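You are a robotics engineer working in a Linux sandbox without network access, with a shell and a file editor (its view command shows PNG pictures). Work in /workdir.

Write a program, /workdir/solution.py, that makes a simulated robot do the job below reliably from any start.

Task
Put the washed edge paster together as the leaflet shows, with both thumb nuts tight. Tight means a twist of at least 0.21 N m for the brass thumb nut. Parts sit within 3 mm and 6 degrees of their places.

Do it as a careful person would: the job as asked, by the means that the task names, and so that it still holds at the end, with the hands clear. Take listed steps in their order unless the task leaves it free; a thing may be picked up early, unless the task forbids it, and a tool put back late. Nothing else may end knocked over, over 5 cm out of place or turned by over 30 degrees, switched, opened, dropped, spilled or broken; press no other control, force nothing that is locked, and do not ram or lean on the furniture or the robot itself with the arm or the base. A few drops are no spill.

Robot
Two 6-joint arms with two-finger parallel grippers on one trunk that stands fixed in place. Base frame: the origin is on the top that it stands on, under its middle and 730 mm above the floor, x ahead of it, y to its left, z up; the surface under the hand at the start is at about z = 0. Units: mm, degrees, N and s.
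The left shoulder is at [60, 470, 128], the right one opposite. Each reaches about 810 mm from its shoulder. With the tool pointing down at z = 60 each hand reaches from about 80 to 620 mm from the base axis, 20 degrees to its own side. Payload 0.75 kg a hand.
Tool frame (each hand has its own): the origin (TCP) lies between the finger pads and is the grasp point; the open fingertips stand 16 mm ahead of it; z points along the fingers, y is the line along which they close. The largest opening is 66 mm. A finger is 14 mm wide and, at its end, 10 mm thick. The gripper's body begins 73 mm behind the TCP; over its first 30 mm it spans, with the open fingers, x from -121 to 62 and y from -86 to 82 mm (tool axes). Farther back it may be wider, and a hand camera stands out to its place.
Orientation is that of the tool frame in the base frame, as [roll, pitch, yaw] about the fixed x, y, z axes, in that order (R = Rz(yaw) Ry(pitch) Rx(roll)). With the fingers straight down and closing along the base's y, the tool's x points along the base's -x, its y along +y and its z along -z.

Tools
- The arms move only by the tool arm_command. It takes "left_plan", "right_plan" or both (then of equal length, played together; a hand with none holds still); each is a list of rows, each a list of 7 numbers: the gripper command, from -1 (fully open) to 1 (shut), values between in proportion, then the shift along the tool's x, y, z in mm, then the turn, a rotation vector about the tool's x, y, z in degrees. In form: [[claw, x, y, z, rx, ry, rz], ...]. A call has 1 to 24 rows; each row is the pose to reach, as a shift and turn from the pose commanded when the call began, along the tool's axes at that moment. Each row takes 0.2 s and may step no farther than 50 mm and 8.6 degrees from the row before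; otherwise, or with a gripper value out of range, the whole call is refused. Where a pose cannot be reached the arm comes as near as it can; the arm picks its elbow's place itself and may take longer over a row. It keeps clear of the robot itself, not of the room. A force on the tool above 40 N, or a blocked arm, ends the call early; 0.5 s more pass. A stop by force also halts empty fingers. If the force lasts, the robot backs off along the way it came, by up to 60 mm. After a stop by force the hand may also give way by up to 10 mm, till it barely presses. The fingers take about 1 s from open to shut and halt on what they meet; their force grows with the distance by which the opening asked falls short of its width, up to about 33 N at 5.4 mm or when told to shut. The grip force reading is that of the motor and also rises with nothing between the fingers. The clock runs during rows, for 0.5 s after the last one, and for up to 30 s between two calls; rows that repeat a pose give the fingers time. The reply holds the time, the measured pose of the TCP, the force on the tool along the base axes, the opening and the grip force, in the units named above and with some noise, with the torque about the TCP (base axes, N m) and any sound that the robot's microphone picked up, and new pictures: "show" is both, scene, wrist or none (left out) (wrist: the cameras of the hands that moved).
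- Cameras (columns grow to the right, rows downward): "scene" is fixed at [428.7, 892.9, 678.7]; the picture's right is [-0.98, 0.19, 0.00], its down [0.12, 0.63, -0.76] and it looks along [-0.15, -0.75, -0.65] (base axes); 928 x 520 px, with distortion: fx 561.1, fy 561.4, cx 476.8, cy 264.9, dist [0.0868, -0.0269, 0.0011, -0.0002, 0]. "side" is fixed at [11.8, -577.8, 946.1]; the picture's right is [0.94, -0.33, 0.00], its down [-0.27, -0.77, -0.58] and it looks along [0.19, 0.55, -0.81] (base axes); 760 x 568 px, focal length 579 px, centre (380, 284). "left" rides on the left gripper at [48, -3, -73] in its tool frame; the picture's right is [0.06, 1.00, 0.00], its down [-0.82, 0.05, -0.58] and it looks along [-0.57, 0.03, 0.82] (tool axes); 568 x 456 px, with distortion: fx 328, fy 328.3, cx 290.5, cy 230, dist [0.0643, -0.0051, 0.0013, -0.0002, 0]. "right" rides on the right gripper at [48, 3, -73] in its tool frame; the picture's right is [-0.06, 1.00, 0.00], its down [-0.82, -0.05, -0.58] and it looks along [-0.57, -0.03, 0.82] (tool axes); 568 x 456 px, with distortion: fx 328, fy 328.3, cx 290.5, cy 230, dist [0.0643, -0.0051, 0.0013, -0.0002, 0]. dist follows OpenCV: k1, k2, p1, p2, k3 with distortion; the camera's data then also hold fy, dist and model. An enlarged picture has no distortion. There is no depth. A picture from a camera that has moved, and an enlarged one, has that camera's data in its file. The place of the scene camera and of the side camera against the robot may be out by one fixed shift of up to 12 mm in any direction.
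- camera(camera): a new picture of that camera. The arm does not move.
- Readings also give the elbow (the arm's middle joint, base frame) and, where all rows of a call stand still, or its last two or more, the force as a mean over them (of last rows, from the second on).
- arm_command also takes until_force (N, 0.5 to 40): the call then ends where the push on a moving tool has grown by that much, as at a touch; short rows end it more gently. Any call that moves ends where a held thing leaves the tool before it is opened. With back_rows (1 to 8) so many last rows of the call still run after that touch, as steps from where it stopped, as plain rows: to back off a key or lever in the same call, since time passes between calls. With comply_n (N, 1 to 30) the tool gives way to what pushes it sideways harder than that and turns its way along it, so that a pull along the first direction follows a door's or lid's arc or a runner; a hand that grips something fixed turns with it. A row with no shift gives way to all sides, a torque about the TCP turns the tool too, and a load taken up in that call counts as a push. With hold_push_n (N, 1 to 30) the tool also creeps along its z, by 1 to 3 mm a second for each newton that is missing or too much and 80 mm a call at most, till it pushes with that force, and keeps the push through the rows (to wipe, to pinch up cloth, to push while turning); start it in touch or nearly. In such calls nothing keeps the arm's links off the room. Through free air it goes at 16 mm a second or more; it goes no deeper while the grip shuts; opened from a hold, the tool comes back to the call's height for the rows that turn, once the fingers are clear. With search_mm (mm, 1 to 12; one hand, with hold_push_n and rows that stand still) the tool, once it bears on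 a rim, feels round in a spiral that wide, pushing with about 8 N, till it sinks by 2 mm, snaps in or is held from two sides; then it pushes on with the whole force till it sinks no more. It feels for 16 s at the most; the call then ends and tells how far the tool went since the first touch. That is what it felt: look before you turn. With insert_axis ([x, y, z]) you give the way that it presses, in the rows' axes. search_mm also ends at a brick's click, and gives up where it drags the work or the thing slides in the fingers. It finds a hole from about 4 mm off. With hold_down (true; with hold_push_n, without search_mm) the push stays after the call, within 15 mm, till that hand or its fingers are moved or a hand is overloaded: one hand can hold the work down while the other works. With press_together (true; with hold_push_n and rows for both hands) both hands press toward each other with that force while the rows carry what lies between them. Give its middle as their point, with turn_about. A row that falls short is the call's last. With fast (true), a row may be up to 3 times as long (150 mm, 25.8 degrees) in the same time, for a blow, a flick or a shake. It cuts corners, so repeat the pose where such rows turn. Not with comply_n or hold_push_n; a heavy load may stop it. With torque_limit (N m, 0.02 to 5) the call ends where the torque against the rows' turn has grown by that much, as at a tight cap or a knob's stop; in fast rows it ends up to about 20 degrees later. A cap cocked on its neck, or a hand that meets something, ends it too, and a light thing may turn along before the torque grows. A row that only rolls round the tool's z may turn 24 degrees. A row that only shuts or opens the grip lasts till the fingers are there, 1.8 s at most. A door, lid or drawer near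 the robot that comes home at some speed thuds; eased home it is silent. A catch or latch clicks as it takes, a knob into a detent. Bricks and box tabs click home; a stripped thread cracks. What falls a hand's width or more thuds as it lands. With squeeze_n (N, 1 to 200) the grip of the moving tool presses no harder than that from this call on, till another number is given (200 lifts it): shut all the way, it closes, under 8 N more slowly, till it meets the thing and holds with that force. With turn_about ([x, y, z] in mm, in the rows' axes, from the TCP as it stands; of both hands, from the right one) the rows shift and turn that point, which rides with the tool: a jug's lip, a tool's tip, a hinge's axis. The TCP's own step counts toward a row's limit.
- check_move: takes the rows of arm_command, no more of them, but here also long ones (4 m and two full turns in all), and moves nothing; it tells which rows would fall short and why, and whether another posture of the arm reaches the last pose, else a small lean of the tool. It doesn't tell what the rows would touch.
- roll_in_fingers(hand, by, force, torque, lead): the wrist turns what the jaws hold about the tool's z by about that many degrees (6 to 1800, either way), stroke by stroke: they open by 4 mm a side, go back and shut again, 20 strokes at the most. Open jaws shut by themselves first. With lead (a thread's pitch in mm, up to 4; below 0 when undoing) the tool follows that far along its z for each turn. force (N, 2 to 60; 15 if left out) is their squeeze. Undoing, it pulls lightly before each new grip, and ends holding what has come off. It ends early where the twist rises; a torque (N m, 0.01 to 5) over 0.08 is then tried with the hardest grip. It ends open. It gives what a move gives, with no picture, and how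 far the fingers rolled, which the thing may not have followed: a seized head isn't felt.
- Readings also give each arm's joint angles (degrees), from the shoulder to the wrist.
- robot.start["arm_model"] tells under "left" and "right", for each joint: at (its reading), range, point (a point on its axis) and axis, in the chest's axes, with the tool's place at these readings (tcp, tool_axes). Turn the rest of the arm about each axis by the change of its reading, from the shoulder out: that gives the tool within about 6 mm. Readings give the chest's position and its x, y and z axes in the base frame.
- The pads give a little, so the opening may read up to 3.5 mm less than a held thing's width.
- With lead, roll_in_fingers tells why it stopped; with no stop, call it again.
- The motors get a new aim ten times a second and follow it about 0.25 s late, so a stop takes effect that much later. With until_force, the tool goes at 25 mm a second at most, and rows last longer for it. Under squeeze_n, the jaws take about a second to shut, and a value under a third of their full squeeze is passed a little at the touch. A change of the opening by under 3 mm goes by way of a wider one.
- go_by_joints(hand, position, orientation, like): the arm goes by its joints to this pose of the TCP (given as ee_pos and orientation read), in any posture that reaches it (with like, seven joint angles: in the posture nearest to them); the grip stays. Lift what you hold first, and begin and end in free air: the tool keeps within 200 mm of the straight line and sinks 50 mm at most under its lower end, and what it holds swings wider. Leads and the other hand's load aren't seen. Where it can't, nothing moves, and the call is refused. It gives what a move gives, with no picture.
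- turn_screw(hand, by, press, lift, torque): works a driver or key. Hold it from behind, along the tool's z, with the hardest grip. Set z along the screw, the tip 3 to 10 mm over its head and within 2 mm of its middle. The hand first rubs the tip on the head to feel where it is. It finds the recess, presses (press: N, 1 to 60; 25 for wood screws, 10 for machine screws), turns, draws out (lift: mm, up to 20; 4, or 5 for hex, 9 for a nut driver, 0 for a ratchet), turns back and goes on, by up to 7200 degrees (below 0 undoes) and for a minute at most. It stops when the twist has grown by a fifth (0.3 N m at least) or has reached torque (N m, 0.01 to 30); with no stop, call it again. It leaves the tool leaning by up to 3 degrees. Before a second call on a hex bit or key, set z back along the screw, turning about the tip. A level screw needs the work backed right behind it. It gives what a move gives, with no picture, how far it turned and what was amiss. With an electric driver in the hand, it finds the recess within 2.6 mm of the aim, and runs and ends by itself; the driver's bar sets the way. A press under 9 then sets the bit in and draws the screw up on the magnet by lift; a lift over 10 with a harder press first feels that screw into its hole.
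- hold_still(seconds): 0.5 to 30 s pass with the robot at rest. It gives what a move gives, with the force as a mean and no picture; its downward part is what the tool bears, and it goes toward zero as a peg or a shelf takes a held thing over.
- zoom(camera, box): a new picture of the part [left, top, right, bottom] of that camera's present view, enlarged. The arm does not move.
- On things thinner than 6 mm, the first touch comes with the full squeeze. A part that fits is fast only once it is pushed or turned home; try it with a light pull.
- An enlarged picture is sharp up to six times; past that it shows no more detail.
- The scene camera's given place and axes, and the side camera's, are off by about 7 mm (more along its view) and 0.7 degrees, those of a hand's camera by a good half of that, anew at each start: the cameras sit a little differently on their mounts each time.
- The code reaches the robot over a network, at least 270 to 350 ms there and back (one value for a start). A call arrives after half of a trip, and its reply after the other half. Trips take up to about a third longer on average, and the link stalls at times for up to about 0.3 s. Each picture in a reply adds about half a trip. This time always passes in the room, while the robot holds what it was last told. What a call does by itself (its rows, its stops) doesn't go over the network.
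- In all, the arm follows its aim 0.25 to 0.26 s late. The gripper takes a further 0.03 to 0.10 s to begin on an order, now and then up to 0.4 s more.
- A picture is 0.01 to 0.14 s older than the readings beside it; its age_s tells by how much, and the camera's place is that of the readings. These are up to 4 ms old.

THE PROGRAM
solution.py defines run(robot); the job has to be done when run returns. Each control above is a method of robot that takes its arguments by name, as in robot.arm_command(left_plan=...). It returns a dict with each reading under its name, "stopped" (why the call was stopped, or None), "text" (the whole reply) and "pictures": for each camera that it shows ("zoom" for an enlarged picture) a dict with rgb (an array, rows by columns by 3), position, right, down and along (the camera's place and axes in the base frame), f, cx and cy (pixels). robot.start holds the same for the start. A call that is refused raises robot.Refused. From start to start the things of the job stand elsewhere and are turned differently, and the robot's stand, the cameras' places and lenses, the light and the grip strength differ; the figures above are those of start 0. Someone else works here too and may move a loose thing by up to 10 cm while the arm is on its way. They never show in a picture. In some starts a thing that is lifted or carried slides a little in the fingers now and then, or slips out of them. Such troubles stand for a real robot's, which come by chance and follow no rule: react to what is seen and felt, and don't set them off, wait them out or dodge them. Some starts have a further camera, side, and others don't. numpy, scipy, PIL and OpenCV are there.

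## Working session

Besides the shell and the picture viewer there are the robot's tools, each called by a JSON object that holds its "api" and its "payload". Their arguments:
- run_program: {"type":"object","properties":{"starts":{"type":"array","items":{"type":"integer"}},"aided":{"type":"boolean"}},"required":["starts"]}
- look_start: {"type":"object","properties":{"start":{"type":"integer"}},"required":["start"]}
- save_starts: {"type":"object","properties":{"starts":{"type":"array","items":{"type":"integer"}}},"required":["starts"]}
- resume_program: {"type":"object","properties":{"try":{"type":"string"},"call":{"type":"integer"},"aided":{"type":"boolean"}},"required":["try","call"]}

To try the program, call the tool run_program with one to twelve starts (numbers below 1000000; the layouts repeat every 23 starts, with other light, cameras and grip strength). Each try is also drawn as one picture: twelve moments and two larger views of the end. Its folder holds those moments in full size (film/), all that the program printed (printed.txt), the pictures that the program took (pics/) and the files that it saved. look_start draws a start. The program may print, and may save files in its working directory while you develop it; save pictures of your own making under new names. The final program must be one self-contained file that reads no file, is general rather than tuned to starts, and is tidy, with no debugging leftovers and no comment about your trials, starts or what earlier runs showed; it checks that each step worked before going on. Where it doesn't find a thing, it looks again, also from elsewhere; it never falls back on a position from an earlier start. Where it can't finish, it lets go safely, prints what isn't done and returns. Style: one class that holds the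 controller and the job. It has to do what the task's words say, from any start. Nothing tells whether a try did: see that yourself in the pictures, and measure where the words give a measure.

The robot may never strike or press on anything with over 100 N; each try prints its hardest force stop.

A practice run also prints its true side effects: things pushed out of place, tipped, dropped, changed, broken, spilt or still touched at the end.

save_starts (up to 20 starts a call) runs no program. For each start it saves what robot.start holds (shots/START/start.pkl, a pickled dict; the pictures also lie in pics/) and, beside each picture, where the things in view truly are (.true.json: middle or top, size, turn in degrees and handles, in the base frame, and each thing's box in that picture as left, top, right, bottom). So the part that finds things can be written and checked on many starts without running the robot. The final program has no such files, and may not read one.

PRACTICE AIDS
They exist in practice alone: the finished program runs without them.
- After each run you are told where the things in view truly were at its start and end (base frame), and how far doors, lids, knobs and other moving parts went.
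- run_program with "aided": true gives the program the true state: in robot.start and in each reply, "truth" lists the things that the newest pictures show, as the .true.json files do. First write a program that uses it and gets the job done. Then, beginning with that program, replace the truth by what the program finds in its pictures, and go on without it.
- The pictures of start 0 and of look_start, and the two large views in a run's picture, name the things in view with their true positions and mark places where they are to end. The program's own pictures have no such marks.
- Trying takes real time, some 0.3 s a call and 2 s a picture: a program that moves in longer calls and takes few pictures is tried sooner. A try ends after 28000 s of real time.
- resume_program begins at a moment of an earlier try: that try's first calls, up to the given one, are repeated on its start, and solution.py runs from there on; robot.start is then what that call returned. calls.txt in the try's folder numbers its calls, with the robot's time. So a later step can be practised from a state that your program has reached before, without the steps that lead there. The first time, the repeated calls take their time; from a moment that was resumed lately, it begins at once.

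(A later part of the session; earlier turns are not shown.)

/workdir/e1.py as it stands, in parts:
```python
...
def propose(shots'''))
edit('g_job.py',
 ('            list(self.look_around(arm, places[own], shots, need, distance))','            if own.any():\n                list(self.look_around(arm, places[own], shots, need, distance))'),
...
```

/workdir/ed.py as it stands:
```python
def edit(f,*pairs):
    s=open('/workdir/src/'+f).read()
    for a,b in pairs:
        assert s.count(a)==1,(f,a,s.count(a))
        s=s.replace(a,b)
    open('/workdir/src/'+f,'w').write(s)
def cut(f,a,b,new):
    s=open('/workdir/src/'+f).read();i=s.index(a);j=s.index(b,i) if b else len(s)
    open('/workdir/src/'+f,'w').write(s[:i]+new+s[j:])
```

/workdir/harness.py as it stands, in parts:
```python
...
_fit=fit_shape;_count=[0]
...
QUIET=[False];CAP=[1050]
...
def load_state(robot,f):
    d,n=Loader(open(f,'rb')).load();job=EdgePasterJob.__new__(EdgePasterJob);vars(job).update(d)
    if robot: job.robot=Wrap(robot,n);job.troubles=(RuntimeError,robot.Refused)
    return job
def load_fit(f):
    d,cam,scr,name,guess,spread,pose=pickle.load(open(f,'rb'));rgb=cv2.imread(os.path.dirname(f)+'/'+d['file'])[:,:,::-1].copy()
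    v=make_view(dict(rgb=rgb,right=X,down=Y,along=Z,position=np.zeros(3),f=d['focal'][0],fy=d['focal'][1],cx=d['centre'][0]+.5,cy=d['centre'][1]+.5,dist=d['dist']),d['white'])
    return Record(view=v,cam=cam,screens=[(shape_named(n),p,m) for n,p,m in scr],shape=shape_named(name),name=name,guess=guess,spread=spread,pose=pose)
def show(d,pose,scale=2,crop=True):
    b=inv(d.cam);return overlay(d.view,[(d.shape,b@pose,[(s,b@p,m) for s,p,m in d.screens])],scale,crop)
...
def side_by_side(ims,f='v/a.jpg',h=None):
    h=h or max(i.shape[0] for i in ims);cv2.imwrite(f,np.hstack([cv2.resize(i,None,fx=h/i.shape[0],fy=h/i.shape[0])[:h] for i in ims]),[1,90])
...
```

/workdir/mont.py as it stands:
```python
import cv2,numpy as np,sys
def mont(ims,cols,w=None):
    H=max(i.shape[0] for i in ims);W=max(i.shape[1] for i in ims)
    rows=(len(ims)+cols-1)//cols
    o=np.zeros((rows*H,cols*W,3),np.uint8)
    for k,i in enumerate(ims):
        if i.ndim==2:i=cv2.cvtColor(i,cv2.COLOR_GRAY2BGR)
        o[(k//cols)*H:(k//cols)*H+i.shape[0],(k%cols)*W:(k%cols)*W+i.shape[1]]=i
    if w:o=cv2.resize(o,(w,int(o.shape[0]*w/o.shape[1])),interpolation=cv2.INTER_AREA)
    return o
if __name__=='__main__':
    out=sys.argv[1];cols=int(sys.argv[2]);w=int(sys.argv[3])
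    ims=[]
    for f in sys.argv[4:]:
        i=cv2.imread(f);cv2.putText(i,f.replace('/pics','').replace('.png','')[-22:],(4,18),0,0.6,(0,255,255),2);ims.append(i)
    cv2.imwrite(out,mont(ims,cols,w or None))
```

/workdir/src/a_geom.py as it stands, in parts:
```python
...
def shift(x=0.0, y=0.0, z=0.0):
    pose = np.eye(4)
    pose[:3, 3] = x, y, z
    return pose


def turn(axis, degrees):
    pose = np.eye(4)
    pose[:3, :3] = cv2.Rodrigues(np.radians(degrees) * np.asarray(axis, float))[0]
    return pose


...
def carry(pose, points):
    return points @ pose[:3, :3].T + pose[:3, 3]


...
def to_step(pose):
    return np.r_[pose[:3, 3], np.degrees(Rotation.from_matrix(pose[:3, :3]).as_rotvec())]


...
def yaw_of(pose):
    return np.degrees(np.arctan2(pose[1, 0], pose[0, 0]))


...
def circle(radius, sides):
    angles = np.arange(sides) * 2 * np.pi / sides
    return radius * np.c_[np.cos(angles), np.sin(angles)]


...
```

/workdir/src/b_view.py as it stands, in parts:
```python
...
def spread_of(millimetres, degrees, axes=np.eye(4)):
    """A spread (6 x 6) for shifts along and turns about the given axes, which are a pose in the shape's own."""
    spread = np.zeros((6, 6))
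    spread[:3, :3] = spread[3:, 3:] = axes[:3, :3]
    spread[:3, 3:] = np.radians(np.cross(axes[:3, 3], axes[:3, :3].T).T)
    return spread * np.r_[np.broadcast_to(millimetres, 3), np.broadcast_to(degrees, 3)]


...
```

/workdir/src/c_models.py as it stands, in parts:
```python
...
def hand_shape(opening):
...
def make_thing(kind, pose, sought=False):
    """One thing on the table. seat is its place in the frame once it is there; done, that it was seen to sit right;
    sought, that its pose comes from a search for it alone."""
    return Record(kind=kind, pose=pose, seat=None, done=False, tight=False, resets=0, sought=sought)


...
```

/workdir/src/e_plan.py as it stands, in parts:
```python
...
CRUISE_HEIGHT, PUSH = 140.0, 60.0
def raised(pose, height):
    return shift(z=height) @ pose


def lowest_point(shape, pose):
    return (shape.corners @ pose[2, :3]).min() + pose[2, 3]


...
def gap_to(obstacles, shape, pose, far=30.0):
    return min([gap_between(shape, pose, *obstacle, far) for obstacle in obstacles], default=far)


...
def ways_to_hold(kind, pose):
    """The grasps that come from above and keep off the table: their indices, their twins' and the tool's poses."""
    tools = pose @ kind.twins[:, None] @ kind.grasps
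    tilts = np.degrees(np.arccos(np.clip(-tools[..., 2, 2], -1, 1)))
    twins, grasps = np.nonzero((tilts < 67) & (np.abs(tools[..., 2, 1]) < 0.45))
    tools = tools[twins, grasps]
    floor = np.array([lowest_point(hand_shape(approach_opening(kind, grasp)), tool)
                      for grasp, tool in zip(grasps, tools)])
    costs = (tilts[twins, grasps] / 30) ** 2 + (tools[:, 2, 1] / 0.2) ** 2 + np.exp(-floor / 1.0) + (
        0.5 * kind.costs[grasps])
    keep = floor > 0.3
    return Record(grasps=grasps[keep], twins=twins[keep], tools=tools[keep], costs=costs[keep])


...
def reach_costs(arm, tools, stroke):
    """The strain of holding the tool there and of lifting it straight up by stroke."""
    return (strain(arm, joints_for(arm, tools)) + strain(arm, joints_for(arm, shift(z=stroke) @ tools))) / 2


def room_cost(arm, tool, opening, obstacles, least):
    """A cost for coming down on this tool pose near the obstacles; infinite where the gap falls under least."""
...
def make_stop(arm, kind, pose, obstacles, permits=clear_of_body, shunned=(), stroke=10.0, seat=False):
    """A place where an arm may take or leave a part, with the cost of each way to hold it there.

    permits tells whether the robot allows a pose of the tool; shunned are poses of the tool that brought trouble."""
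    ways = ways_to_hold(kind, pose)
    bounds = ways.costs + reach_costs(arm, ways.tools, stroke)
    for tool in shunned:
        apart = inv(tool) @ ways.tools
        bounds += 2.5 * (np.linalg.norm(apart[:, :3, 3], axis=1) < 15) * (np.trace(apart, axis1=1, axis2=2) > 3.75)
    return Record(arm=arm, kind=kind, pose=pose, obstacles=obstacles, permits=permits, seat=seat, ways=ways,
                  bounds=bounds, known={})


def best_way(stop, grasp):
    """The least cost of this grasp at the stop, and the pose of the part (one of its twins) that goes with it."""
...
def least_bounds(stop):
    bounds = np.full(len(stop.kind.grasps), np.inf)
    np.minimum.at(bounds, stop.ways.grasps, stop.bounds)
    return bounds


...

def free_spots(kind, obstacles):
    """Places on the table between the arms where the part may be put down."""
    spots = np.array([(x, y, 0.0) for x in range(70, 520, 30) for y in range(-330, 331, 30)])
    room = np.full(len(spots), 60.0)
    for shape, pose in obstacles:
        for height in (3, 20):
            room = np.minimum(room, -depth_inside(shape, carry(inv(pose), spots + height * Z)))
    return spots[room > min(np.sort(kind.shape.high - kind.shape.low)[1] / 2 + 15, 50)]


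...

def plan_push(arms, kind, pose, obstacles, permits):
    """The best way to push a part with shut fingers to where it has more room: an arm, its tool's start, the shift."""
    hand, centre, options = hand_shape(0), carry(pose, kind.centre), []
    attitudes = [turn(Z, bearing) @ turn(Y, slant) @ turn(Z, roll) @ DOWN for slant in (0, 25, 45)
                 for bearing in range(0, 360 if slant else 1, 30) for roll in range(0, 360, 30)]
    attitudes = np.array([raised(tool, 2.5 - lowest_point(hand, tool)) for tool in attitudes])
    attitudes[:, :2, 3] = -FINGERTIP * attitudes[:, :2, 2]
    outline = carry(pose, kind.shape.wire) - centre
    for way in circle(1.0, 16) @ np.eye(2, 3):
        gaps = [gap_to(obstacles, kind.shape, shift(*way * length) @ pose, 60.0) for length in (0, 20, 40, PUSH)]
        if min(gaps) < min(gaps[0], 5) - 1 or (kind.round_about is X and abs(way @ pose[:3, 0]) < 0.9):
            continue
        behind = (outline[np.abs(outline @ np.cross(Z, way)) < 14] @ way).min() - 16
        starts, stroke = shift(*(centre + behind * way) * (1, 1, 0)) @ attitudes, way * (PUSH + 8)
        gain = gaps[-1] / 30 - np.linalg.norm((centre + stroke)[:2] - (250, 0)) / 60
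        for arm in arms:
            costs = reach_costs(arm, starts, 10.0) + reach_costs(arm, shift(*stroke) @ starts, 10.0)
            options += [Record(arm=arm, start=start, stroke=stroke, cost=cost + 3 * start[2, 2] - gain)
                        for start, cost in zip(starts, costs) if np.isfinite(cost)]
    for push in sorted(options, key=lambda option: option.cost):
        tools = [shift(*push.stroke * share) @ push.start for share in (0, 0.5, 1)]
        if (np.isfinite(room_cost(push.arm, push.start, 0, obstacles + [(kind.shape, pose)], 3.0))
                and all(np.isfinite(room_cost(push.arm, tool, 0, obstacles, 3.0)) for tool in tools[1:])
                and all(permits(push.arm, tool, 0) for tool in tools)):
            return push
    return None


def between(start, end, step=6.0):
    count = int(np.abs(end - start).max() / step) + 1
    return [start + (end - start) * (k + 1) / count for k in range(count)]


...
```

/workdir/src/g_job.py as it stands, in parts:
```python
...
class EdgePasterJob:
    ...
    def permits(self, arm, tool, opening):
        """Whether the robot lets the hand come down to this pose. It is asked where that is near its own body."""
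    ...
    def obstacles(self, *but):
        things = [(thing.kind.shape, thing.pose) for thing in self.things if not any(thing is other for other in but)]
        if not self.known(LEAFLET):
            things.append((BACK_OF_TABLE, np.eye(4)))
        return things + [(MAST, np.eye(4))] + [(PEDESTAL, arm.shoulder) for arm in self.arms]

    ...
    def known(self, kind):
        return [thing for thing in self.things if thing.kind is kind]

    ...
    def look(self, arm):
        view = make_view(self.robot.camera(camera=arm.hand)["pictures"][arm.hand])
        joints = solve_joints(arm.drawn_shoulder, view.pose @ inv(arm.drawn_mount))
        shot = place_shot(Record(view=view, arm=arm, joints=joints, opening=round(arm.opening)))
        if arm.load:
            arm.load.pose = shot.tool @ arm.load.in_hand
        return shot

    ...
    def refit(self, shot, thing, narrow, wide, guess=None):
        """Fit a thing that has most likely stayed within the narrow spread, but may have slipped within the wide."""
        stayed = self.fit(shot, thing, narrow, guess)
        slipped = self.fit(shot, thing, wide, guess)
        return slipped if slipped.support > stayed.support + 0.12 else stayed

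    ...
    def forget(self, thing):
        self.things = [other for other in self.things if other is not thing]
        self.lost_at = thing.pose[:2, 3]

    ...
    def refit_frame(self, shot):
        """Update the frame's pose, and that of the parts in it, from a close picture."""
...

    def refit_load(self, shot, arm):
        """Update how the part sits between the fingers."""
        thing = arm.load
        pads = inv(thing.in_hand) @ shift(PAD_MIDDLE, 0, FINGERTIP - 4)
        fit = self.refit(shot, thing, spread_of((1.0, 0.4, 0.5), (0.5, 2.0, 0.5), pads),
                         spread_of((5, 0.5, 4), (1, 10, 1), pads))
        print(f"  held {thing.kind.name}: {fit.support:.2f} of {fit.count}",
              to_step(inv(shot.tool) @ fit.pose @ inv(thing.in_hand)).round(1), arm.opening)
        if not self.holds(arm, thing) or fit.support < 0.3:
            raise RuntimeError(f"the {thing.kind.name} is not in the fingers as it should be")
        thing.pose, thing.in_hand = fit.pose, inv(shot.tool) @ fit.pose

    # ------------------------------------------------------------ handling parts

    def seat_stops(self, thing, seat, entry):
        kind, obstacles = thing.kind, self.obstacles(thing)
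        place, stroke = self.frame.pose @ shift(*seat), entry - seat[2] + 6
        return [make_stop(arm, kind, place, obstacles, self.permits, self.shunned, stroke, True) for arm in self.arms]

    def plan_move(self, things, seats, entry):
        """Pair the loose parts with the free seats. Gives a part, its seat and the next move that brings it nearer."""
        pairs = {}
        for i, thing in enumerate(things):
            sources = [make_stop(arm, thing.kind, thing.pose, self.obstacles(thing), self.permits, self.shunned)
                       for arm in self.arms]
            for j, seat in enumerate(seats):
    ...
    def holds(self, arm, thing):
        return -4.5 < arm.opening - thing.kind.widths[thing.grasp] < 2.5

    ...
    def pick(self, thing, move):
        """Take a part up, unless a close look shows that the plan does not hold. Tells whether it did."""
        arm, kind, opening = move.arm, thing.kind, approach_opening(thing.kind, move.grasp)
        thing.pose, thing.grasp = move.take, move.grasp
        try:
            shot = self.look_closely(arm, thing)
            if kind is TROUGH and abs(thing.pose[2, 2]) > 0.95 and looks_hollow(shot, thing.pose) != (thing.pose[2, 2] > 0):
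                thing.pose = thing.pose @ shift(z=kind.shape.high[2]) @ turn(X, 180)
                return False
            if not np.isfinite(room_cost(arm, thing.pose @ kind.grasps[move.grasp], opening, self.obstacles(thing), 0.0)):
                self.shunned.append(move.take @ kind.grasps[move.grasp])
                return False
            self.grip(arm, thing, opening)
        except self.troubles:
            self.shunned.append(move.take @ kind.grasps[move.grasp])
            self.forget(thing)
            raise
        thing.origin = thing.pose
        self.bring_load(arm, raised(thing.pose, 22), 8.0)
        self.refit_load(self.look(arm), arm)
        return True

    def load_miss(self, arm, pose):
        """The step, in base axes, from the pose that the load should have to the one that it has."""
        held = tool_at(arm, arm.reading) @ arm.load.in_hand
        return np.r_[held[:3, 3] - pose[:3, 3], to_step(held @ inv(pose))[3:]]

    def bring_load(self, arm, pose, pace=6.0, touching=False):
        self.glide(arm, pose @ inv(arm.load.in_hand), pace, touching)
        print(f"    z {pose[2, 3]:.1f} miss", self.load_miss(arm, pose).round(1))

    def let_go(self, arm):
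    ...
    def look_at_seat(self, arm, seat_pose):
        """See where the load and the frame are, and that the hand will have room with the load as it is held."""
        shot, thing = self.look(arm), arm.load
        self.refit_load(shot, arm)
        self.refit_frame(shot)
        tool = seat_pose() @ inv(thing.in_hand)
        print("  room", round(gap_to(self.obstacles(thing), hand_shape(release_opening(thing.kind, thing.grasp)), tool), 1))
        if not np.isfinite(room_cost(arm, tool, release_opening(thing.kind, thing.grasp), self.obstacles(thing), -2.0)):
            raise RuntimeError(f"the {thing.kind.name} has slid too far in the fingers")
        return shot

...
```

```bash
cd /workdir; cat > p1.py <<'EOF'
from ed import *
edit('e_plan.py',
('''    return Record(grasps=grasps[keep], twins=twins[keep], tools=tools[keep], costs=costs[keep])
''','''    return Record(grasps=grasps[keep], twins=twins[keep], tools=tools[keep], costs=costs[keep],
                  tilts=tilts[twins, grasps][keep])
'''),
('''    bounds = ways.costs + reach_costs(arm, ways.tools, stroke)
''','''    bounds = ways.costs + reach_costs(arm, ways.tools, stroke) + seat * (ways.tilts / 30) ** 4
'''),
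('''def free_spots(kind, obstacles):''','''def least_cost(stop, most):
    bounds = least_bounds(stop)
    for grasp in np.argsort(bounds):
        if bounds[grasp] < most:
            most = min(most, best_way(stop, grasp)[0])
    return most


def free_spots(kind, obstacles):'''))
cut('e_plan.py','def plan_push(','def between(','''def push_prospect(arms, kind, pose, way, obstacles):
    """A cost for pushing a part this way, on and on, until a hand can take it well."""
    cost, least = np.inf, min(gap_to(obstacles, kind.shape, pose), 5) - 1
    for length in np.arange(1, 13) * PUSH / 3:
        there = shift(*way * length) @ pose
        if gap_to(obstacles, kind.shape, there) < least:
            break
        if length % PUSH == 0:
            grasp = min(least_cost(make_stop(arm, kind, there, obstacles), 12.0) for arm in arms)
            cost = min(cost, grasp + length / PUSH + np.linalg.norm(there[:2, 3] - (250, 0)) / 200)
    return cost


def plan_push(arms, kind, pose, obstacles, permits):
    """The best way to push a part with shut fingers toward a hand's reach: an arm, its tool's start, the shift."""
    hand, centre, options = hand_shape(0), carry(pose, kind.centre), []
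    attitudes = [turn(Z, bearing) @ turn(Y, slant) @ turn(Z, roll) @ DOWN for slant in (0, 25, 45)
                 for bearing in range(0, 360 if slant else 1, 30) for roll in range(0, 360, 30)]
    attitudes = np.array([raised(tool, 2.5 - lowest_point(hand, tool)) for tool in attitudes])
    attitudes[:, :2, 3] = -FINGERTIP * attitudes[:, :2, 2]
    outline = carry(pose, kind.shape.wire) - centre
    for way in circle(1.0, 16) @ np.eye(2, 3):
        if kind.round_about is X and abs(way @ pose[:3, 0]) < 0.9:
            continue
        behind = (outline[np.abs(outline @ np.cross(Z, way)) < 14] @ way).min() - 16
        starts, stroke = shift(*(centre + behind * way) * (1, 1, 0)) @ attitudes, way * (PUSH + 8)
        prospect = push_prospect(arms, kind, pose, way, obstacles)
        for arm in arms:
            costs = prospect + reach_costs(arm, starts, 10.0) + reach_costs(arm, shift(*stroke) @ starts, 10.0)
            options += [Record(arm=arm, start=start, stroke=stroke, cost=cost + 3 * start[2, 2])
                        for start, cost in zip(starts, costs) if np.isfinite(cost)]
    for push in sorted(options, key=lambda option: option.cost):
        tools = [shift(*push.stroke * share) @ push.start for share in (0, 0.5, 1)]
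        if (np.isfinite(room_cost(push.arm, push.start, 0, obstacles + [(kind.shape, pose)], 3.0))
                and all(np.isfinite(room_cost(push.arm, tool, 0, obstacles, 3.0)) for tool in tools[1:])
                and all(permits(push.arm, tool, 0) for tool in tools)):
            return push
    return None


''')
cut('g_job.py','    def refit_load(','    # ------------------------------------------------------------ handling parts','''    def refit_load(self, shot, arm):
        """Update how the part sits between the fingers. Tells whether it was seen there, and has not swung round."""
        thing = arm.load
        if not self.holds(arm, thing):
            raise RuntimeError(f"the {thing.kind.name} has left the fingers")
        pads = inv(thing.in_hand) @ shift(PAD_MIDDLE, 0, FINGERTIP - 4)
        wide = spread_of((5, 0.5, 4), (1, 10, 1), pads)
        fit = self.refit(shot, thing, spread_of((1.0, 0.4, 0.5), (0.5, 2.0, 0.5), pads), wide)
        if fit.support < 0.5:
            swung = max((self.fit(shot, thing, wide, thing.pose @ pads @ turn(Y, angle) @ inv(pads))
                         for angle in (-90, -70, -50, -30, 30, 50, 70, 90)), key=lambda fit: fit.support)
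            fit = swung if swung.support > max(fit.support + 0.15, 0.5) else fit
        print(f"  held {thing.kind.name}: {fit.support:.2f} of {fit.count}",
              to_step(inv(shot.tool) @ fit.pose @ inv(thing.in_hand)).round(1), arm.opening)
        if fit.support < 0.3:
            return False
        swing = np.linalg.norm(to_step(inv(thing.pose) @ fit.pose)[3:])
        thing.pose, thing.in_hand = fit.pose, inv(shot.tool) @ fit.pose
        return swing < 40

    def check_load(self, shot, arm):
        if not self.refit_load(shot, arm):
            raise RuntimeError(f"the {arm.load.kind.name} is not in the fingers as it should be")

''')
edit('g_job.py',
('''        self.refit_load(self.look(arm), arm)
        return True
''','''        self.check_load(self.look(arm), arm)
        return True
'''),
('''        self.refit_load(shot, arm)
        self.refit_frame(shot)
''','''        self.check_load(shot, arm)
        self.refit_frame(shot)
'''),
('''        self.refit_load(self.look(arm), arm)
        for height in (16, 8, 3, -1.5):
            self.bring_load(arm, raised(pose, height))
            if self.load_miss(arm, raised(pose, height))[2] > 6.5:
                break
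        self.let_go(arm)
        thing.pose, thing.seat, thing.sought = shift(*(thing.pose - pose)[:2, 3]) @ pose, None, False
        if height > 0:
            self.forget(thing)
''','''        as_planned = self.refit_load(self.look(arm), arm)
        if not as_planned:
            pose = raised(thing.pose, -lowest_point(thing.kind.shape, thing.pose))
        for height in (16, 8, 3, -1.5):
            self.bring_load(arm, raised(pose, height))
            if self.load_miss(arm, raised(pose, height))[2] > 6.5:
                break
        self.let_go(arm)
        thing.pose, thing.seat, thing.sought = shift(*(thing.pose - pose)[:2, 3]) @ pose, None, False
        if height > 0 or not as_planned:
            self.forget(thing)
'''))
EOF
python3 p1.py; cat > t46.py <<'EOF'
exec(open('/workdir/harness.py').read())
QUIET[0]=True
d=load_fit('runs/035_start72/f/fit150.pkl')
job=load_state(None,'runs/035_start72/f/state401.pkl')
arm=job.arms[1];tool=d.cam@inv(arm.mount)
in_hand=inv(tool)@d.guess;pads=inv(in_hand)@shift(PAD_MIDDLE,0,FINGERTIP-4);wide=spread_of((5,.5,4),(1,10,1),pads)
fits=[_fit([(d.view,d.cam,d.screens)],d.shape,d.guess@pads@turn(Y,a)@inv(pads),wide) for a in (-90,-70,-50,-30,30,50,70,90)]
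for f in fits: print(round(f.support,2),f.count,to_step(inv(tool)@f.pose@inv(in_hand)))
b=max(fits,key=lambda f:f.support)
side_by_side([show(d,d.guess,1.5,False),show(d,b.pose,1.5,False)])
for st in ('401','457','612'):
    job=load_state(None,f'runs/035_start72/f/state{st}.pkl')
    th=[t for t in job.known(KEEPER) if not t.seat]
    if not th: th=[make_thing(KEEPER,shift(463,-27,0)@turn(Z,0))]
    t0=time.time();p=plan_push(job.arms,KEEPER,th[0].pose,job.obstacles(th[0]),clear_of_body)
    print(th[0].pose[:2,3],yaw_of(th[0].pose),p and (p.stroke,p.cost,p.start[:3,2]),time.time()-t0,job.known(LEAFLET)[0].pose[:2,3])
EOF
export OMP_NUM_THREADS=1 OPENBLAS_NUM_THREADS=1; python3 t46.py
```

```text
0.18 77 [  4.71   0.46   7.5    0.65 -86.07   0.72]
0.97 335 [  4.51   0.07  10.72   0.14 -53.67   1.25]
0.97 335 [  4.52   0.09  10.72   0.17 -53.66   1.27]
0.97 335 [  4.45   0.11  10.81   0.28 -53.61   1.37]
0.44 212 [-8.16  0.07 11.88  0.23 30.01 -3.37]
0.45 212 [-8.12  0.04 11.73 -0.24 30.35 -3.52]
0.32 302 [-15.97  -1.05  12.3   -1.85  60.87  -1.92]
0.2 340 [  2.46  -0.2   32.07  -1.17 107.75  -0.76]
[463. -27.] 0.0 (array([ -0., -68.,   0.]), np.float64(11.66748164374259), array([ 0.21, -0.37, -0.91])) 1.3487679958343506 [579.05 -16.73]
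[463. -27.] 0.0 (array([ -0., -68.,   0.]), np.float64(11.66748164374259), array([ 0.21, -0.37, -0.91])) 1.3256585597991943 [579.05 -16.73]
[455.84 -92.91] 173.81814164748778 None 1.5721135139465332 [579.05 -16.73]
```

View /workdir/v/a.jpg

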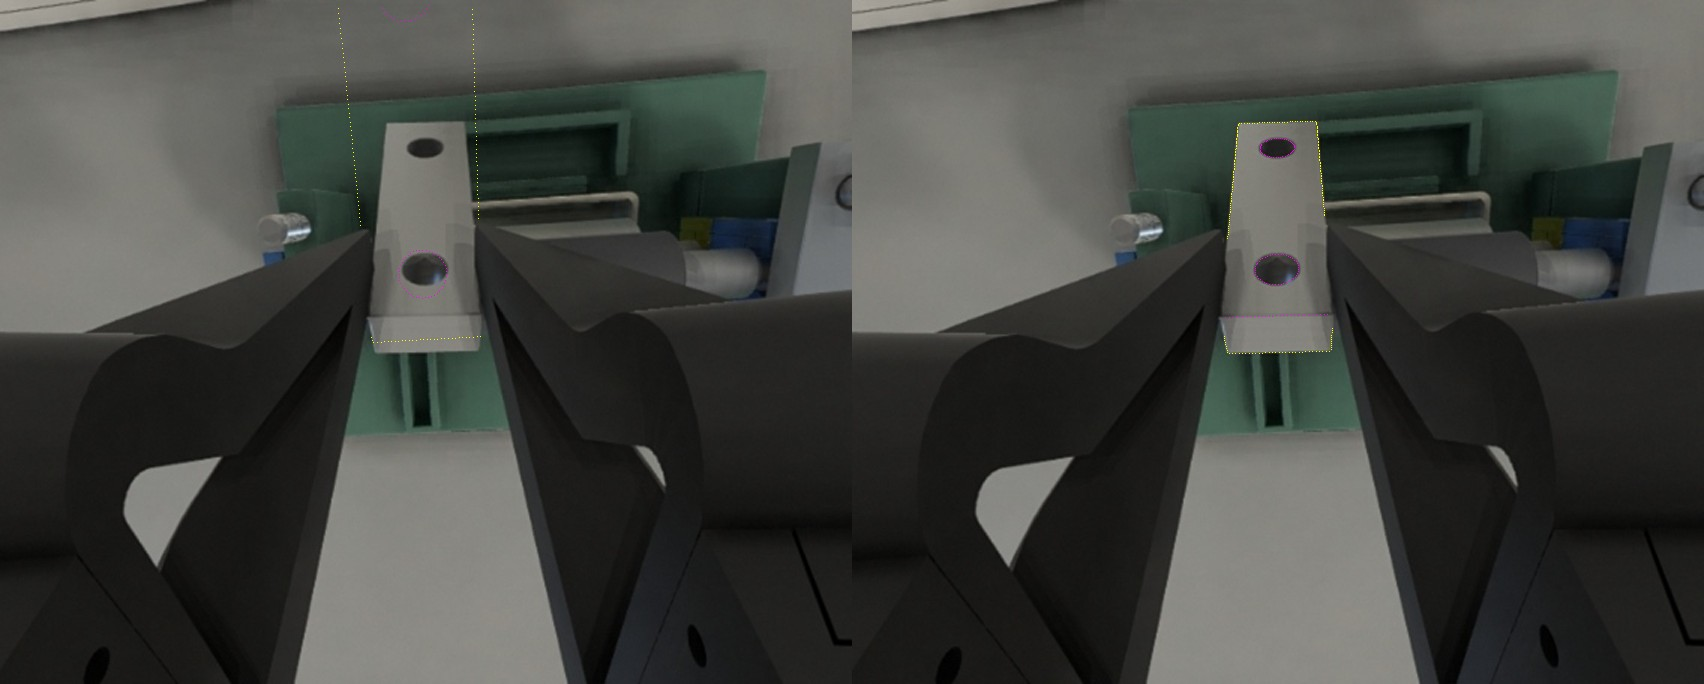

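{"api": "run_program", "payload": {"starts": [76,78,84,85,86,87,88], "aided": true}}

```text
start 76: the program ran to its end; ended at 1213 s after 646 calls; force stops 0; side effects: none; picture: runs/036_start76/film.png
truly, at the start (base frame, mm): edge paster frame middle [273.0, 30.0, 59.0], turned -84.0 degrees; white paste trough middle [323.0, 211.0, 13.0], turned -137.0 degrees; brass bearing middle [106.0, 115.0, 12.0], turned -137.0 degrees; blue bearing middle [460.0, 172.0, 17.0], turned -15.0 degrees; keeper plate middle [98.0, -148.0, 6.0], turned 147.0 degrees; brass bearing middle [432.0, 106.0, 12.0], turned -115.0 degrees; blue bearing middle [236.0, 441.0, 17.0], turned 174.0 degrees; keeper plate middle [453.0, -172.0, 6.0], turned 122.0 degrees; steel paste roller middle [515.0, -338.0, 26.0], turned -29.0 degrees; grey rubber roller middle [188.0, -289.0, 15.0], turned 51.0 degrees; red paste wiper middle [289.0, 321.0, 38.0], turned 142.0 degrees; yellow feed table middle [468.0, 333.0, 39.0], turned -123.0 degrees; brass thumb nut middle [377.0, -154.0, 9.0], turned -80.0 degrees; brass thumb nut middle [139.0, -272.0, 9.0], turned -27.0 degrees; leaflet middle [625.0, 33.0, 133.0], turned -90.0 degrees; roller cradle middle [420.0, -310.0, 18.0], turned -90.0 degrees
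truly, at the end (base frame, mm): edge paster frame middle [273.0, 30.0, 59.0], turned -84.0 degrees; white paste trough middle [281.0, 30.0, 27.0], turned -84.0 degrees; brass bearing middle [290.0, -47.0, 46.0], turned 96.0 degrees; blue bearing middle [273.0, 109.0, 75.0], turned 96.0 degrees; keeper plate middle [272.0, 109.0, 99.0], turned -84.0 degrees; brass bearing middle [273.0, 108.0, 46.0], turned 96.0 degrees; blue bearing middle [290.0, -47.0, 75.0], turned 96.0 degrees; keeper plate middle [289.0, -47.0, 99.0], turned -84.0 degrees; steel paste roller middle [283.0, 21.0, 52.0], turned -84.0 degrees; grey rubber roller middle [282.0, 30.0, 86.0], turned -84.0 degrees; red paste wiper middle [318.0, 34.0, 52.0], turned -84.0 degrees; yellow feed table middle [232.0, 25.0, 53.0], turned -84.0 degrees; brass thumb nut middle [312.0, -44.0, 113.0], turned 33.0 degrees; brass thumb nut middle [296.0, 111.0, 113.0], turned 64.0 degrees; letter a block middle [323.0, 586.0, 14.0], turned -90.0 degrees; letter e block middle [255.0, 586.0, 14.0], turned -96.0 degrees
Trouble: the trough is not where it was.
The edge paster is put together, and both thumb nuts are tight. 
real 1098 cpu 116 calls 646

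start 78: the program ran to its end; ended at 1470 s after 779 calls; force stops 0; side effects: none; picture: runs/036_start78/film.png
truly, at the start (base frame, mm): edge paster frame middle [322.0, -98.0, 59.0], turned -86.0 degrees; white paste trough middle [157.0, 186.0, 13.0], turned -17.0 degrees; brass bearing middle [75.0, 297.0, 12.0], turned -130.0 degrees; blue bearing middle [274.0, 64.0, 17.0], turned -168.0 degrees; keeper plate middle [173.0, -195.0, 6.0], turned 78.0 degrees; brass bearing middle [470.0, 12.0, 12.0], turned -132.0 degrees; blue bearing middle [456.0, 298.0, 17.0], turned -90.0 degrees; keeper plate middle [176.0, -279.0, 6.0], turned -1.0 degrees; steel paste roller middle [358.0, -410.0, 34.0], turned -71.0 degrees; grey rubber roller middle [471.0, -160.0, 15.0], turned -108.0 degrees; red paste wiper middle [165.0, 95.0, 38.0], turned -162.0 degrees; yellow feed table middle [379.0, 100.0, 39.0], turned -13.0 degrees; brass thumb nut middle [256.0, -555.0, 9.0], turned 66.0 degrees; brass thumb nut middle [222.0, -387.0, 9.0], turned -49.0 degrees; roller cradle middle [388.0, -389.0, 18.0], turned -71.0 degrees; leaflet middle [624.0, -100.0, 133.0], turned -90.0 degrees
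truly, at the end (base frame, mm): edge paster frame middle [322.0, -98.0, 59.0], turned -86.0 degrees; white paste trough middle [330.0, -97.0, 27.0], turned -86.0 degrees; brass bearing middle [324.0, -20.0, 46.0], turned 94.0 degrees; blue bearing middle [336.0, -176.0, 75.0], turned 94.0 degrees; keeper plate middle [335.0, -176.0, 99.0], turned -86.0 degrees; brass bearing middle [336.0, -176.0, 46.0], turned 94.0 degrees; blue bearing middle [324.0, -20.0, 75.0], turned 94.0 degrees; keeper plate middle [324.0, -20.0, 99.0], turned 94.0 degrees; steel paste roller middle [331.0, -108.0, 52.0], turned -86.0 degrees; grey rubber roller middle [330.0, -99.0, 86.0], turned -85.0 degrees; red paste wiper middle [367.0, -95.0, 52.0], turned -86.0 degrees; yellow feed table middle [280.0, -101.0, 53.0], turned -86.0 degrees; brass thumb nut middle [359.0, -174.0, 113.0], turned -144.0 degrees; brass thumb nut middle [347.0, -18.0, 113.0], turned 108.0 degrees; letter a block middle [323.0, 486.0, 14.0], turned -90.0 degrees; letter h block middle [323.0, 548.0, 14.0], turned -82.0 degrees
The edge paster is put together, and both thumb nuts are tight. 
real 1289 cpu 146 calls 779

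start 84: the program ran to its end; ended at 1298 s after 688 calls; force stops 0; side effects: none; picture: runs/036_start84/film.png
truly, at the start (base frame, mm): edge paster frame middle [337.0, -14.0, 59.0], turned -111.0 degrees; white paste trough middle [294.0, 211.0, 13.0], turned -145.0 degrees; brass bearing middle [363.0, 302.0, 12.0], turned 53.0 degrees; blue bearing middle [183.0, 30.0, 17.0], turned 159.0 degrees; keeper plate middle [475.0, -352.0, 6.0], turned 137.0 degrees; brass bearing middle [426.0, 147.0, 12.0], turned -103.0 degrees; blue bearing middle [76.0, 268.0, 17.0], turned -107.0 degrees; keeper plate middle [201.0, -299.0, 6.0], turned 33.0 degrees; steel paste roller middle [316.0, -290.0, 34.0], turned -81.0 degrees; grey rubber roller middle [245.0, -264.0, 17.0], turned -111.0 degrees; red paste wiper middle [283.0, 407.0, 38.0], turned -84.0 degrees; yellow feed table middle [413.0, 414.0, 39.0], turned -90.0 degrees; brass thumb nut middle [274.0, -442.0, 9.0], turned -72.0 degrees; brass thumb nut middle [111.0, 22.0, 9.0], turned 104.0 degrees; roller cradle middle [349.0, -275.0, 18.0], turned -81.0 degrees; leaflet middle [610.0, 4.0, 133.0], turned -89.0 degrees
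truly, at the end (base frame, mm): edge paster frame middle [336.0, -14.0, 59.0], turned -111.0 degrees; white paste trough middle [344.0, -17.0, 27.0], turned 69.0 degrees; brass bearing middle [315.0, -90.0, 46.0], turned -111.0 degrees; blue bearing middle [315.0, -90.0, 75.0], turned -111.0 degrees; keeper plate middle [315.0, -90.0, 99.0], turned -112.0 degrees; brass bearing middle [372.0, 56.0, 46.0], turned -111.0 degrees; blue bearing middle [372.0, 56.0, 75.0], turned -111.0 degrees; keeper plate middle [373.0, 55.0, 99.0], turned -111.0 degrees; steel paste roller middle [340.0, -26.0, 52.0], turned -111.0 degrees; grey rubber roller middle [343.0, -16.0, 86.0], turned 69.0 degrees; red paste wiper middle [378.0, -31.0, 52.0], turned -111.0 degrees; yellow feed table middle [297.0, 1.0, 53.0], turned -111.0 degrees; brass thumb nut middle [337.0, -98.0, 113.0], turned 52.0 degrees; brass thumb nut middle [394.0, 47.0, 113.0], turned 114.0 degrees; letter a block middle [323.0, 586.0, 14.0], turned -90.0 degrees; letter e block middle [255.0, 586.0, 14.0], turned -96.0 degrees
Trouble: the thumb nut is not where it was.
The edge paster is put together, and both thumb nuts are tight. 
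real 1223 cpu 125 calls 688

start 85: the program ran to its end; ended at 2022 s after 1051 calls; force stops 0; side effects: none; picture: runs/036_start85/film.png
truly, at the start (base frame, mm): edge paster frame middle [314.0, 30.0, 59.0], turned -89.0 degrees; white paste trough middle [420.0, 227.0, 13.0], turned 7.0 degrees; brass bearing middle [457.0, 319.0, 12.0], turned -19.0 degrees; blue bearing middle [430.0, 139.0, 17.0], turned 103.0 degrees; keeper plate middle [406.0, -143.0, 6.0], turned 46.0 degrees; brass bearing middle [376.0, 446.0, 12.0], turned -7.0 degrees; blue bearing middle [201.0, 408.0, 17.0], turned -108.0 degrees; keeper plate middle [204.0, -317.0, 6.0], turned -6.0 degrees; steel paste roller middle [299.0, -431.0, 21.0], turned 163.0 degrees; grey rubber roller middle [200.0, -213.0, 15.0], turned -154.0 degrees; red paste wiper middle [162.0, 292.0, 38.0], turned -131.0 degrees; yellow feed table middle [278.0, 283.0, 39.0], turned 131.0 degrees; brass thumb nut middle [162.0, -36.0, 9.0], turned 74.0 degrees; brass thumb nut middle [133.0, -311.0, 9.0], turned 62.0 degrees; roller cradle middle [395.0, -270.0, 18.0], turned -90.0 degrees; leaflet middle [617.0, 48.0, 133.0], turned -89.0 degrees
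truly, at the end (base frame, mm): edge paster frame middle [314.0, 30.0, 59.0], turned -89.0 degrees; white paste trough middle [322.0, 30.0, 27.0], turned -89.0 degrees; brass bearing middle [322.0, -49.0, 46.0], turned -90.0 degrees; blue bearing middle [430.0, 139.0, 17.0], turned 103.0 degrees; keeper plate middle [406.0, -143.0, 6.0], turned 46.0 degrees; brass bearing middle [320.0, 108.0, 46.0], turned -89.0 degrees; blue bearing middle [201.0, 408.0, 17.0], turned -108.0 degrees; keeper plate middle [204.0, -317.0, 6.0], turned -6.0 degrees; steel paste roller middle [299.0, -431.0, 21.0], turned 163.0 degrees; grey rubber roller middle [200.0, -213.0, 15.0], turned -154.0 degrees; red paste wiper middle [162.0, 292.0, 38.0], turned -131.0 degrees; yellow feed table middle [278.0, 283.0, 39.0], turned 131.0 degrees; brass thumb nut middle [162.0, -36.0, 9.0], turned 74.0 degrees; brass thumb nut middle [133.0, -311.0, 9.0], turned 62.0 degrees; letter a block middle [323.0, 586.0, 14.0], turned -90.0 degrees; letter e block middle [255.0, 586.0, 14.0], turned -96.0 degrees
Trouble: the steel roller was not found.
Trouble: the steel roller was not found.
Trouble: the steel roller was not found.
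Trouble: the steel roller was not found.
Trouble: the steel roller was not found.
Trouble: the steel roller was not found.
Trouble: the steel roller was not found.
Trouble: the steel roller was not found.
KeyError: 'cap' 
real 1493 cpu 195 calls 1051

start 86: the program ran to its end; ended at 1186 s after 648 calls; force stops 0; side effects: none; picture: runs/036_start86/film.png
truly, at the start (base frame, mm): edge paster frame middle [186.0, -66.0, 59.0], turned -22.0 degrees; white paste trough middle [339.0, 301.0, 13.0], turned -3.0 degrees; brass bearing middle [332.0, 115.0, 12.0], turned 67.0 degrees; blue bearing middle [398.0, 18.0, 17.0], turned 166.0 degrees; keeper plate middle [49.0, -222.0, 6.0], turned 100.0 degrees; brass bearing middle [453.0, 45.0, 12.0], turned -8.0 degrees; blue bearing middle [83.0, 109.0, 17.0], turned -79.0 degrees; keeper plate middle [206.0, -235.0, 6.0], turned 177.0 degrees; steel paste roller middle [495.0, -394.0, 26.0], turned -20.0 degrees; grey rubber roller middle [224.0, -396.0, 15.0], turned 98.0 degrees; red paste wiper middle [284.0, 193.0, 38.0], turned -1.0 degrees; yellow feed table middle [60.0, 200.0, 39.0], turned 9.0 degrees; brass thumb nut middle [367.0, -148.0, 9.0], turned -176.0 degrees; brass thumb nut middle [320.0, -222.0, 9.0], turned -87.0 degrees; letter a block middle [323.0, 486.0, 14.0], turned -90.0 degrees; letter e block middle [255.0, 486.0, 14.0], turned -96.0 degrees
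truly, at the end (base frame, mm): edge paster frame middle [186.0, -66.0, 59.0], turned -22.0 degrees; white paste trough middle [189.0, -58.0, 27.0], turned 158.0 degrees; brass bearing middle [116.0, -29.0, 46.0], turned -22.0 degrees; blue bearing middle [261.0, -89.0, 75.0], turned 158.0 degrees; keeper plate middle [116.0, -28.0, 99.0], turned 158.0 degrees; brass bearing middle [262.0, -89.0, 46.0], turned -22.0 degrees; blue bearing middle [116.0, -29.0, 75.0], turned -22.0 degrees; keeper plate middle [261.0, -89.0, 99.0], turned 157.0 degrees; steel paste roller middle [198.0, -63.0, 52.0], turned -22.0 degrees; grey rubber roller middle [189.0, -60.0, 86.0], turned 158.0 degrees; red paste wiper middle [203.0, -25.0, 52.0], turned -22.0 degrees; yellow feed table middle [169.0, -105.0, 53.0], turned -23.0 degrees; brass thumb nut middle [270.0, -67.0, 113.0], turned -143.0 degrees; brass thumb nut middle [126.0, -8.0, 113.0], turned 21.0 degrees; letter a block middle [323.0, 486.0, 14.0], turned -90.0 degrees; letter h block middle [323.0, 548.0, 14.0], turned -82.0 degrees
Trouble: the steel roller is not where it was.
The edge paster is put together, and both thumb nuts are tight. 
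real 1146 cpu 126 calls 648

start 87: the program ran to its end; ended at 1354 s after 762 calls; force stops 0; side effects: none; picture: runs/036_start87/film.png
truly, at the start (base frame, mm): edge paster frame middle [312.0, -108.0, 59.0], turned 4.0 degrees; white paste trough middle [265.0, 62.0, 13.0], turned -44.0 degrees; brass bearing middle [288.0, 161.0, 12.0], turned -101.0 degrees; blue bearing middle [176.0, 356.0, 17.0], turned 9.0 degrees; keeper plate middle [57.0, -326.0, 6.0], turned -179.0 degrees; brass bearing middle [436.0, 165.0, 12.0], turned 180.0 degrees; blue bearing middle [92.0, 189.0, 17.0], turned -140.0 degrees; keeper plate middle [537.0, -362.0, 6.0], turned -76.0 degrees; steel paste roller middle [316.0, -343.0, 34.0], turned -103.0 degrees; grey rubber roller middle [238.0, -287.0, 15.0], turned 105.0 degrees; red paste wiper middle [442.0, 67.0, 38.0], turned -139.0 degrees; yellow feed table middle [426.0, 312.0, 39.0], turned 14.0 degrees; brass thumb nut middle [475.0, -126.0, 9.0], turned -163.0 degrees; brass thumb nut middle [139.0, -286.0, 9.0], turned -174.0 degrees; roller cradle middle [352.0, -341.0, 18.0], turned -103.0 degrees; leaflet middle [623.0, -71.0, 133.0], turned -90.0 degrees
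truly, at the end (base frame, mm): edge paster frame middle [311.0, -109.0, 59.0], turned 5.0 degrees; white paste trough middle [311.0, -102.0, 27.0], turned 5.0 degrees; brass bearing middle [232.0, -108.0, 46.0], turned 5.0 degrees; blue bearing middle [388.0, -95.0, 75.0], turned -175.0 degrees; keeper plate middle [388.0, -95.0, 99.0], turned 5.0 degrees; brass bearing middle [388.0, -95.0, 46.0], turned -175.0 degrees; blue bearing middle [232.0, -108.0, 75.0], turned 5.0 degrees; keeper plate middle [232.0, -107.0, 99.0], turned 5.0 degrees; steel paste roller middle [319.0, -101.0, 52.0], turned 5.0 degrees; grey rubber roller middle [310.0, -102.0, 86.0], turned 5.0 degrees; red paste wiper middle [308.0, -64.0, 52.0], turned 5.0 degrees; yellow feed table middle [314.0, -151.0, 53.0], turned 4.0 degrees; brass thumb nut middle [231.0, -85.0, 113.0], turned -96.0 degrees; brass thumb nut middle [386.0, -72.0, 113.0], turned -55.0 degrees; letter a block middle [323.0, 486.0, 14.0], turned -90.0 degrees; letter h block middle [323.0, 548.0, 14.0], turned -82.0 degrees
Trouble: the rubber roller is not where it was.
The edge paster is put together, and both thumb nuts are tight. 
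real 1270 cpu 145 calls 762

start 88: the program ran to its end; ended at 1295 s after 663 calls; force stops 0; side effects: none; picture: runs/036_start88/film.png
truly, at the start (base frame, mm): edge paster frame middle [293.0, -74.0, 59.0], turned -3.0 degrees; white paste trough middle [94.0, 114.0, 13.0], turned -32.0 degrees; brass bearing middle [393.0, 372.0, 12.0], turned -118.0 degrees; blue bearing middle [100.0, 202.0, 17.0], turned -93.0 degrees; keeper plate middle [108.0, -295.0, 6.0], turned -167.0 degrees; brass bearing middle [233.0, 135.0, 12.0], turned 100.0 degrees; blue bearing middle [117.0, 16.0, 17.0], turned -117.0 degrees; keeper plate middle [232.0, -572.0, 6.0], turned -178.0 degrees; steel paste roller middle [338.0, -410.0, 34.0], turned -99.0 degrees; grey rubber roller middle [459.0, -465.0, 15.0], turned 54.0 degrees; red paste wiper middle [303.0, -228.0, 38.0], turned -11.0 degrees; yellow feed table middle [326.0, 121.0, 39.0], turned 162.0 degrees; brass thumb nut middle [156.0, -218.0, 9.0], turned -103.0 degrees; brass thumb nut middle [220.0, -359.0, 9.0], turned -131.0 degrees; letter a block middle [273.0, 486.0, 14.0], turned -90.0 degrees; letter h block middle [273.0, 548.0, 14.0], turned -82.0 degrees
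truly, at the end (base frame, mm): edge paster frame middle [293.0, -74.0, 59.0], turned -4.0 degrees; white paste trough middle [294.0, -67.0, 27.0], turned -3.0 degrees; brass bearing middle [217.0, -62.0, 46.0], turned 177.0 degrees; blue bearing middle [216.0, -62.0, 75.0], turned -4.0 degrees; keeper plate middle [371.0, -72.0, 99.0], turned -4.0 degrees; brass bearing middle [373.0, -71.0, 46.0], turned -3.0 degrees; blue bearing middle [372.0, -71.0, 75.0], turned -4.0 degrees; keeper plate middle [216.0, -62.0, 99.0], turned -4.0 degrees; steel paste roller middle [305.0, -66.0, 52.0], turned -3.0 degrees; grey rubber roller middle [293.0, -67.0, 86.0], turned 176.0 degrees; red paste wiper middle [296.0, -29.0, 52.0], turned -4.0 degrees; yellow feed table middle [291.0, -116.0, 53.0], turned -4.0 degrees; brass thumb nut middle [218.0, -38.0, 113.0], turned 74.0 degrees; brass thumb nut middle [373.0, -48.0, 113.0], turned 128.0 degrees; letter a block middle [273.0, 486.0, 14.0], turned -90.0 degrees; roller cradle middle [375.0, -406.0, 18.0], turned -99.0 degrees
Trouble: the trough is not where it was.
The edge paster is put together, and both thumb nuts are tight. 
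real 1167 cpu 125 calls 663
```

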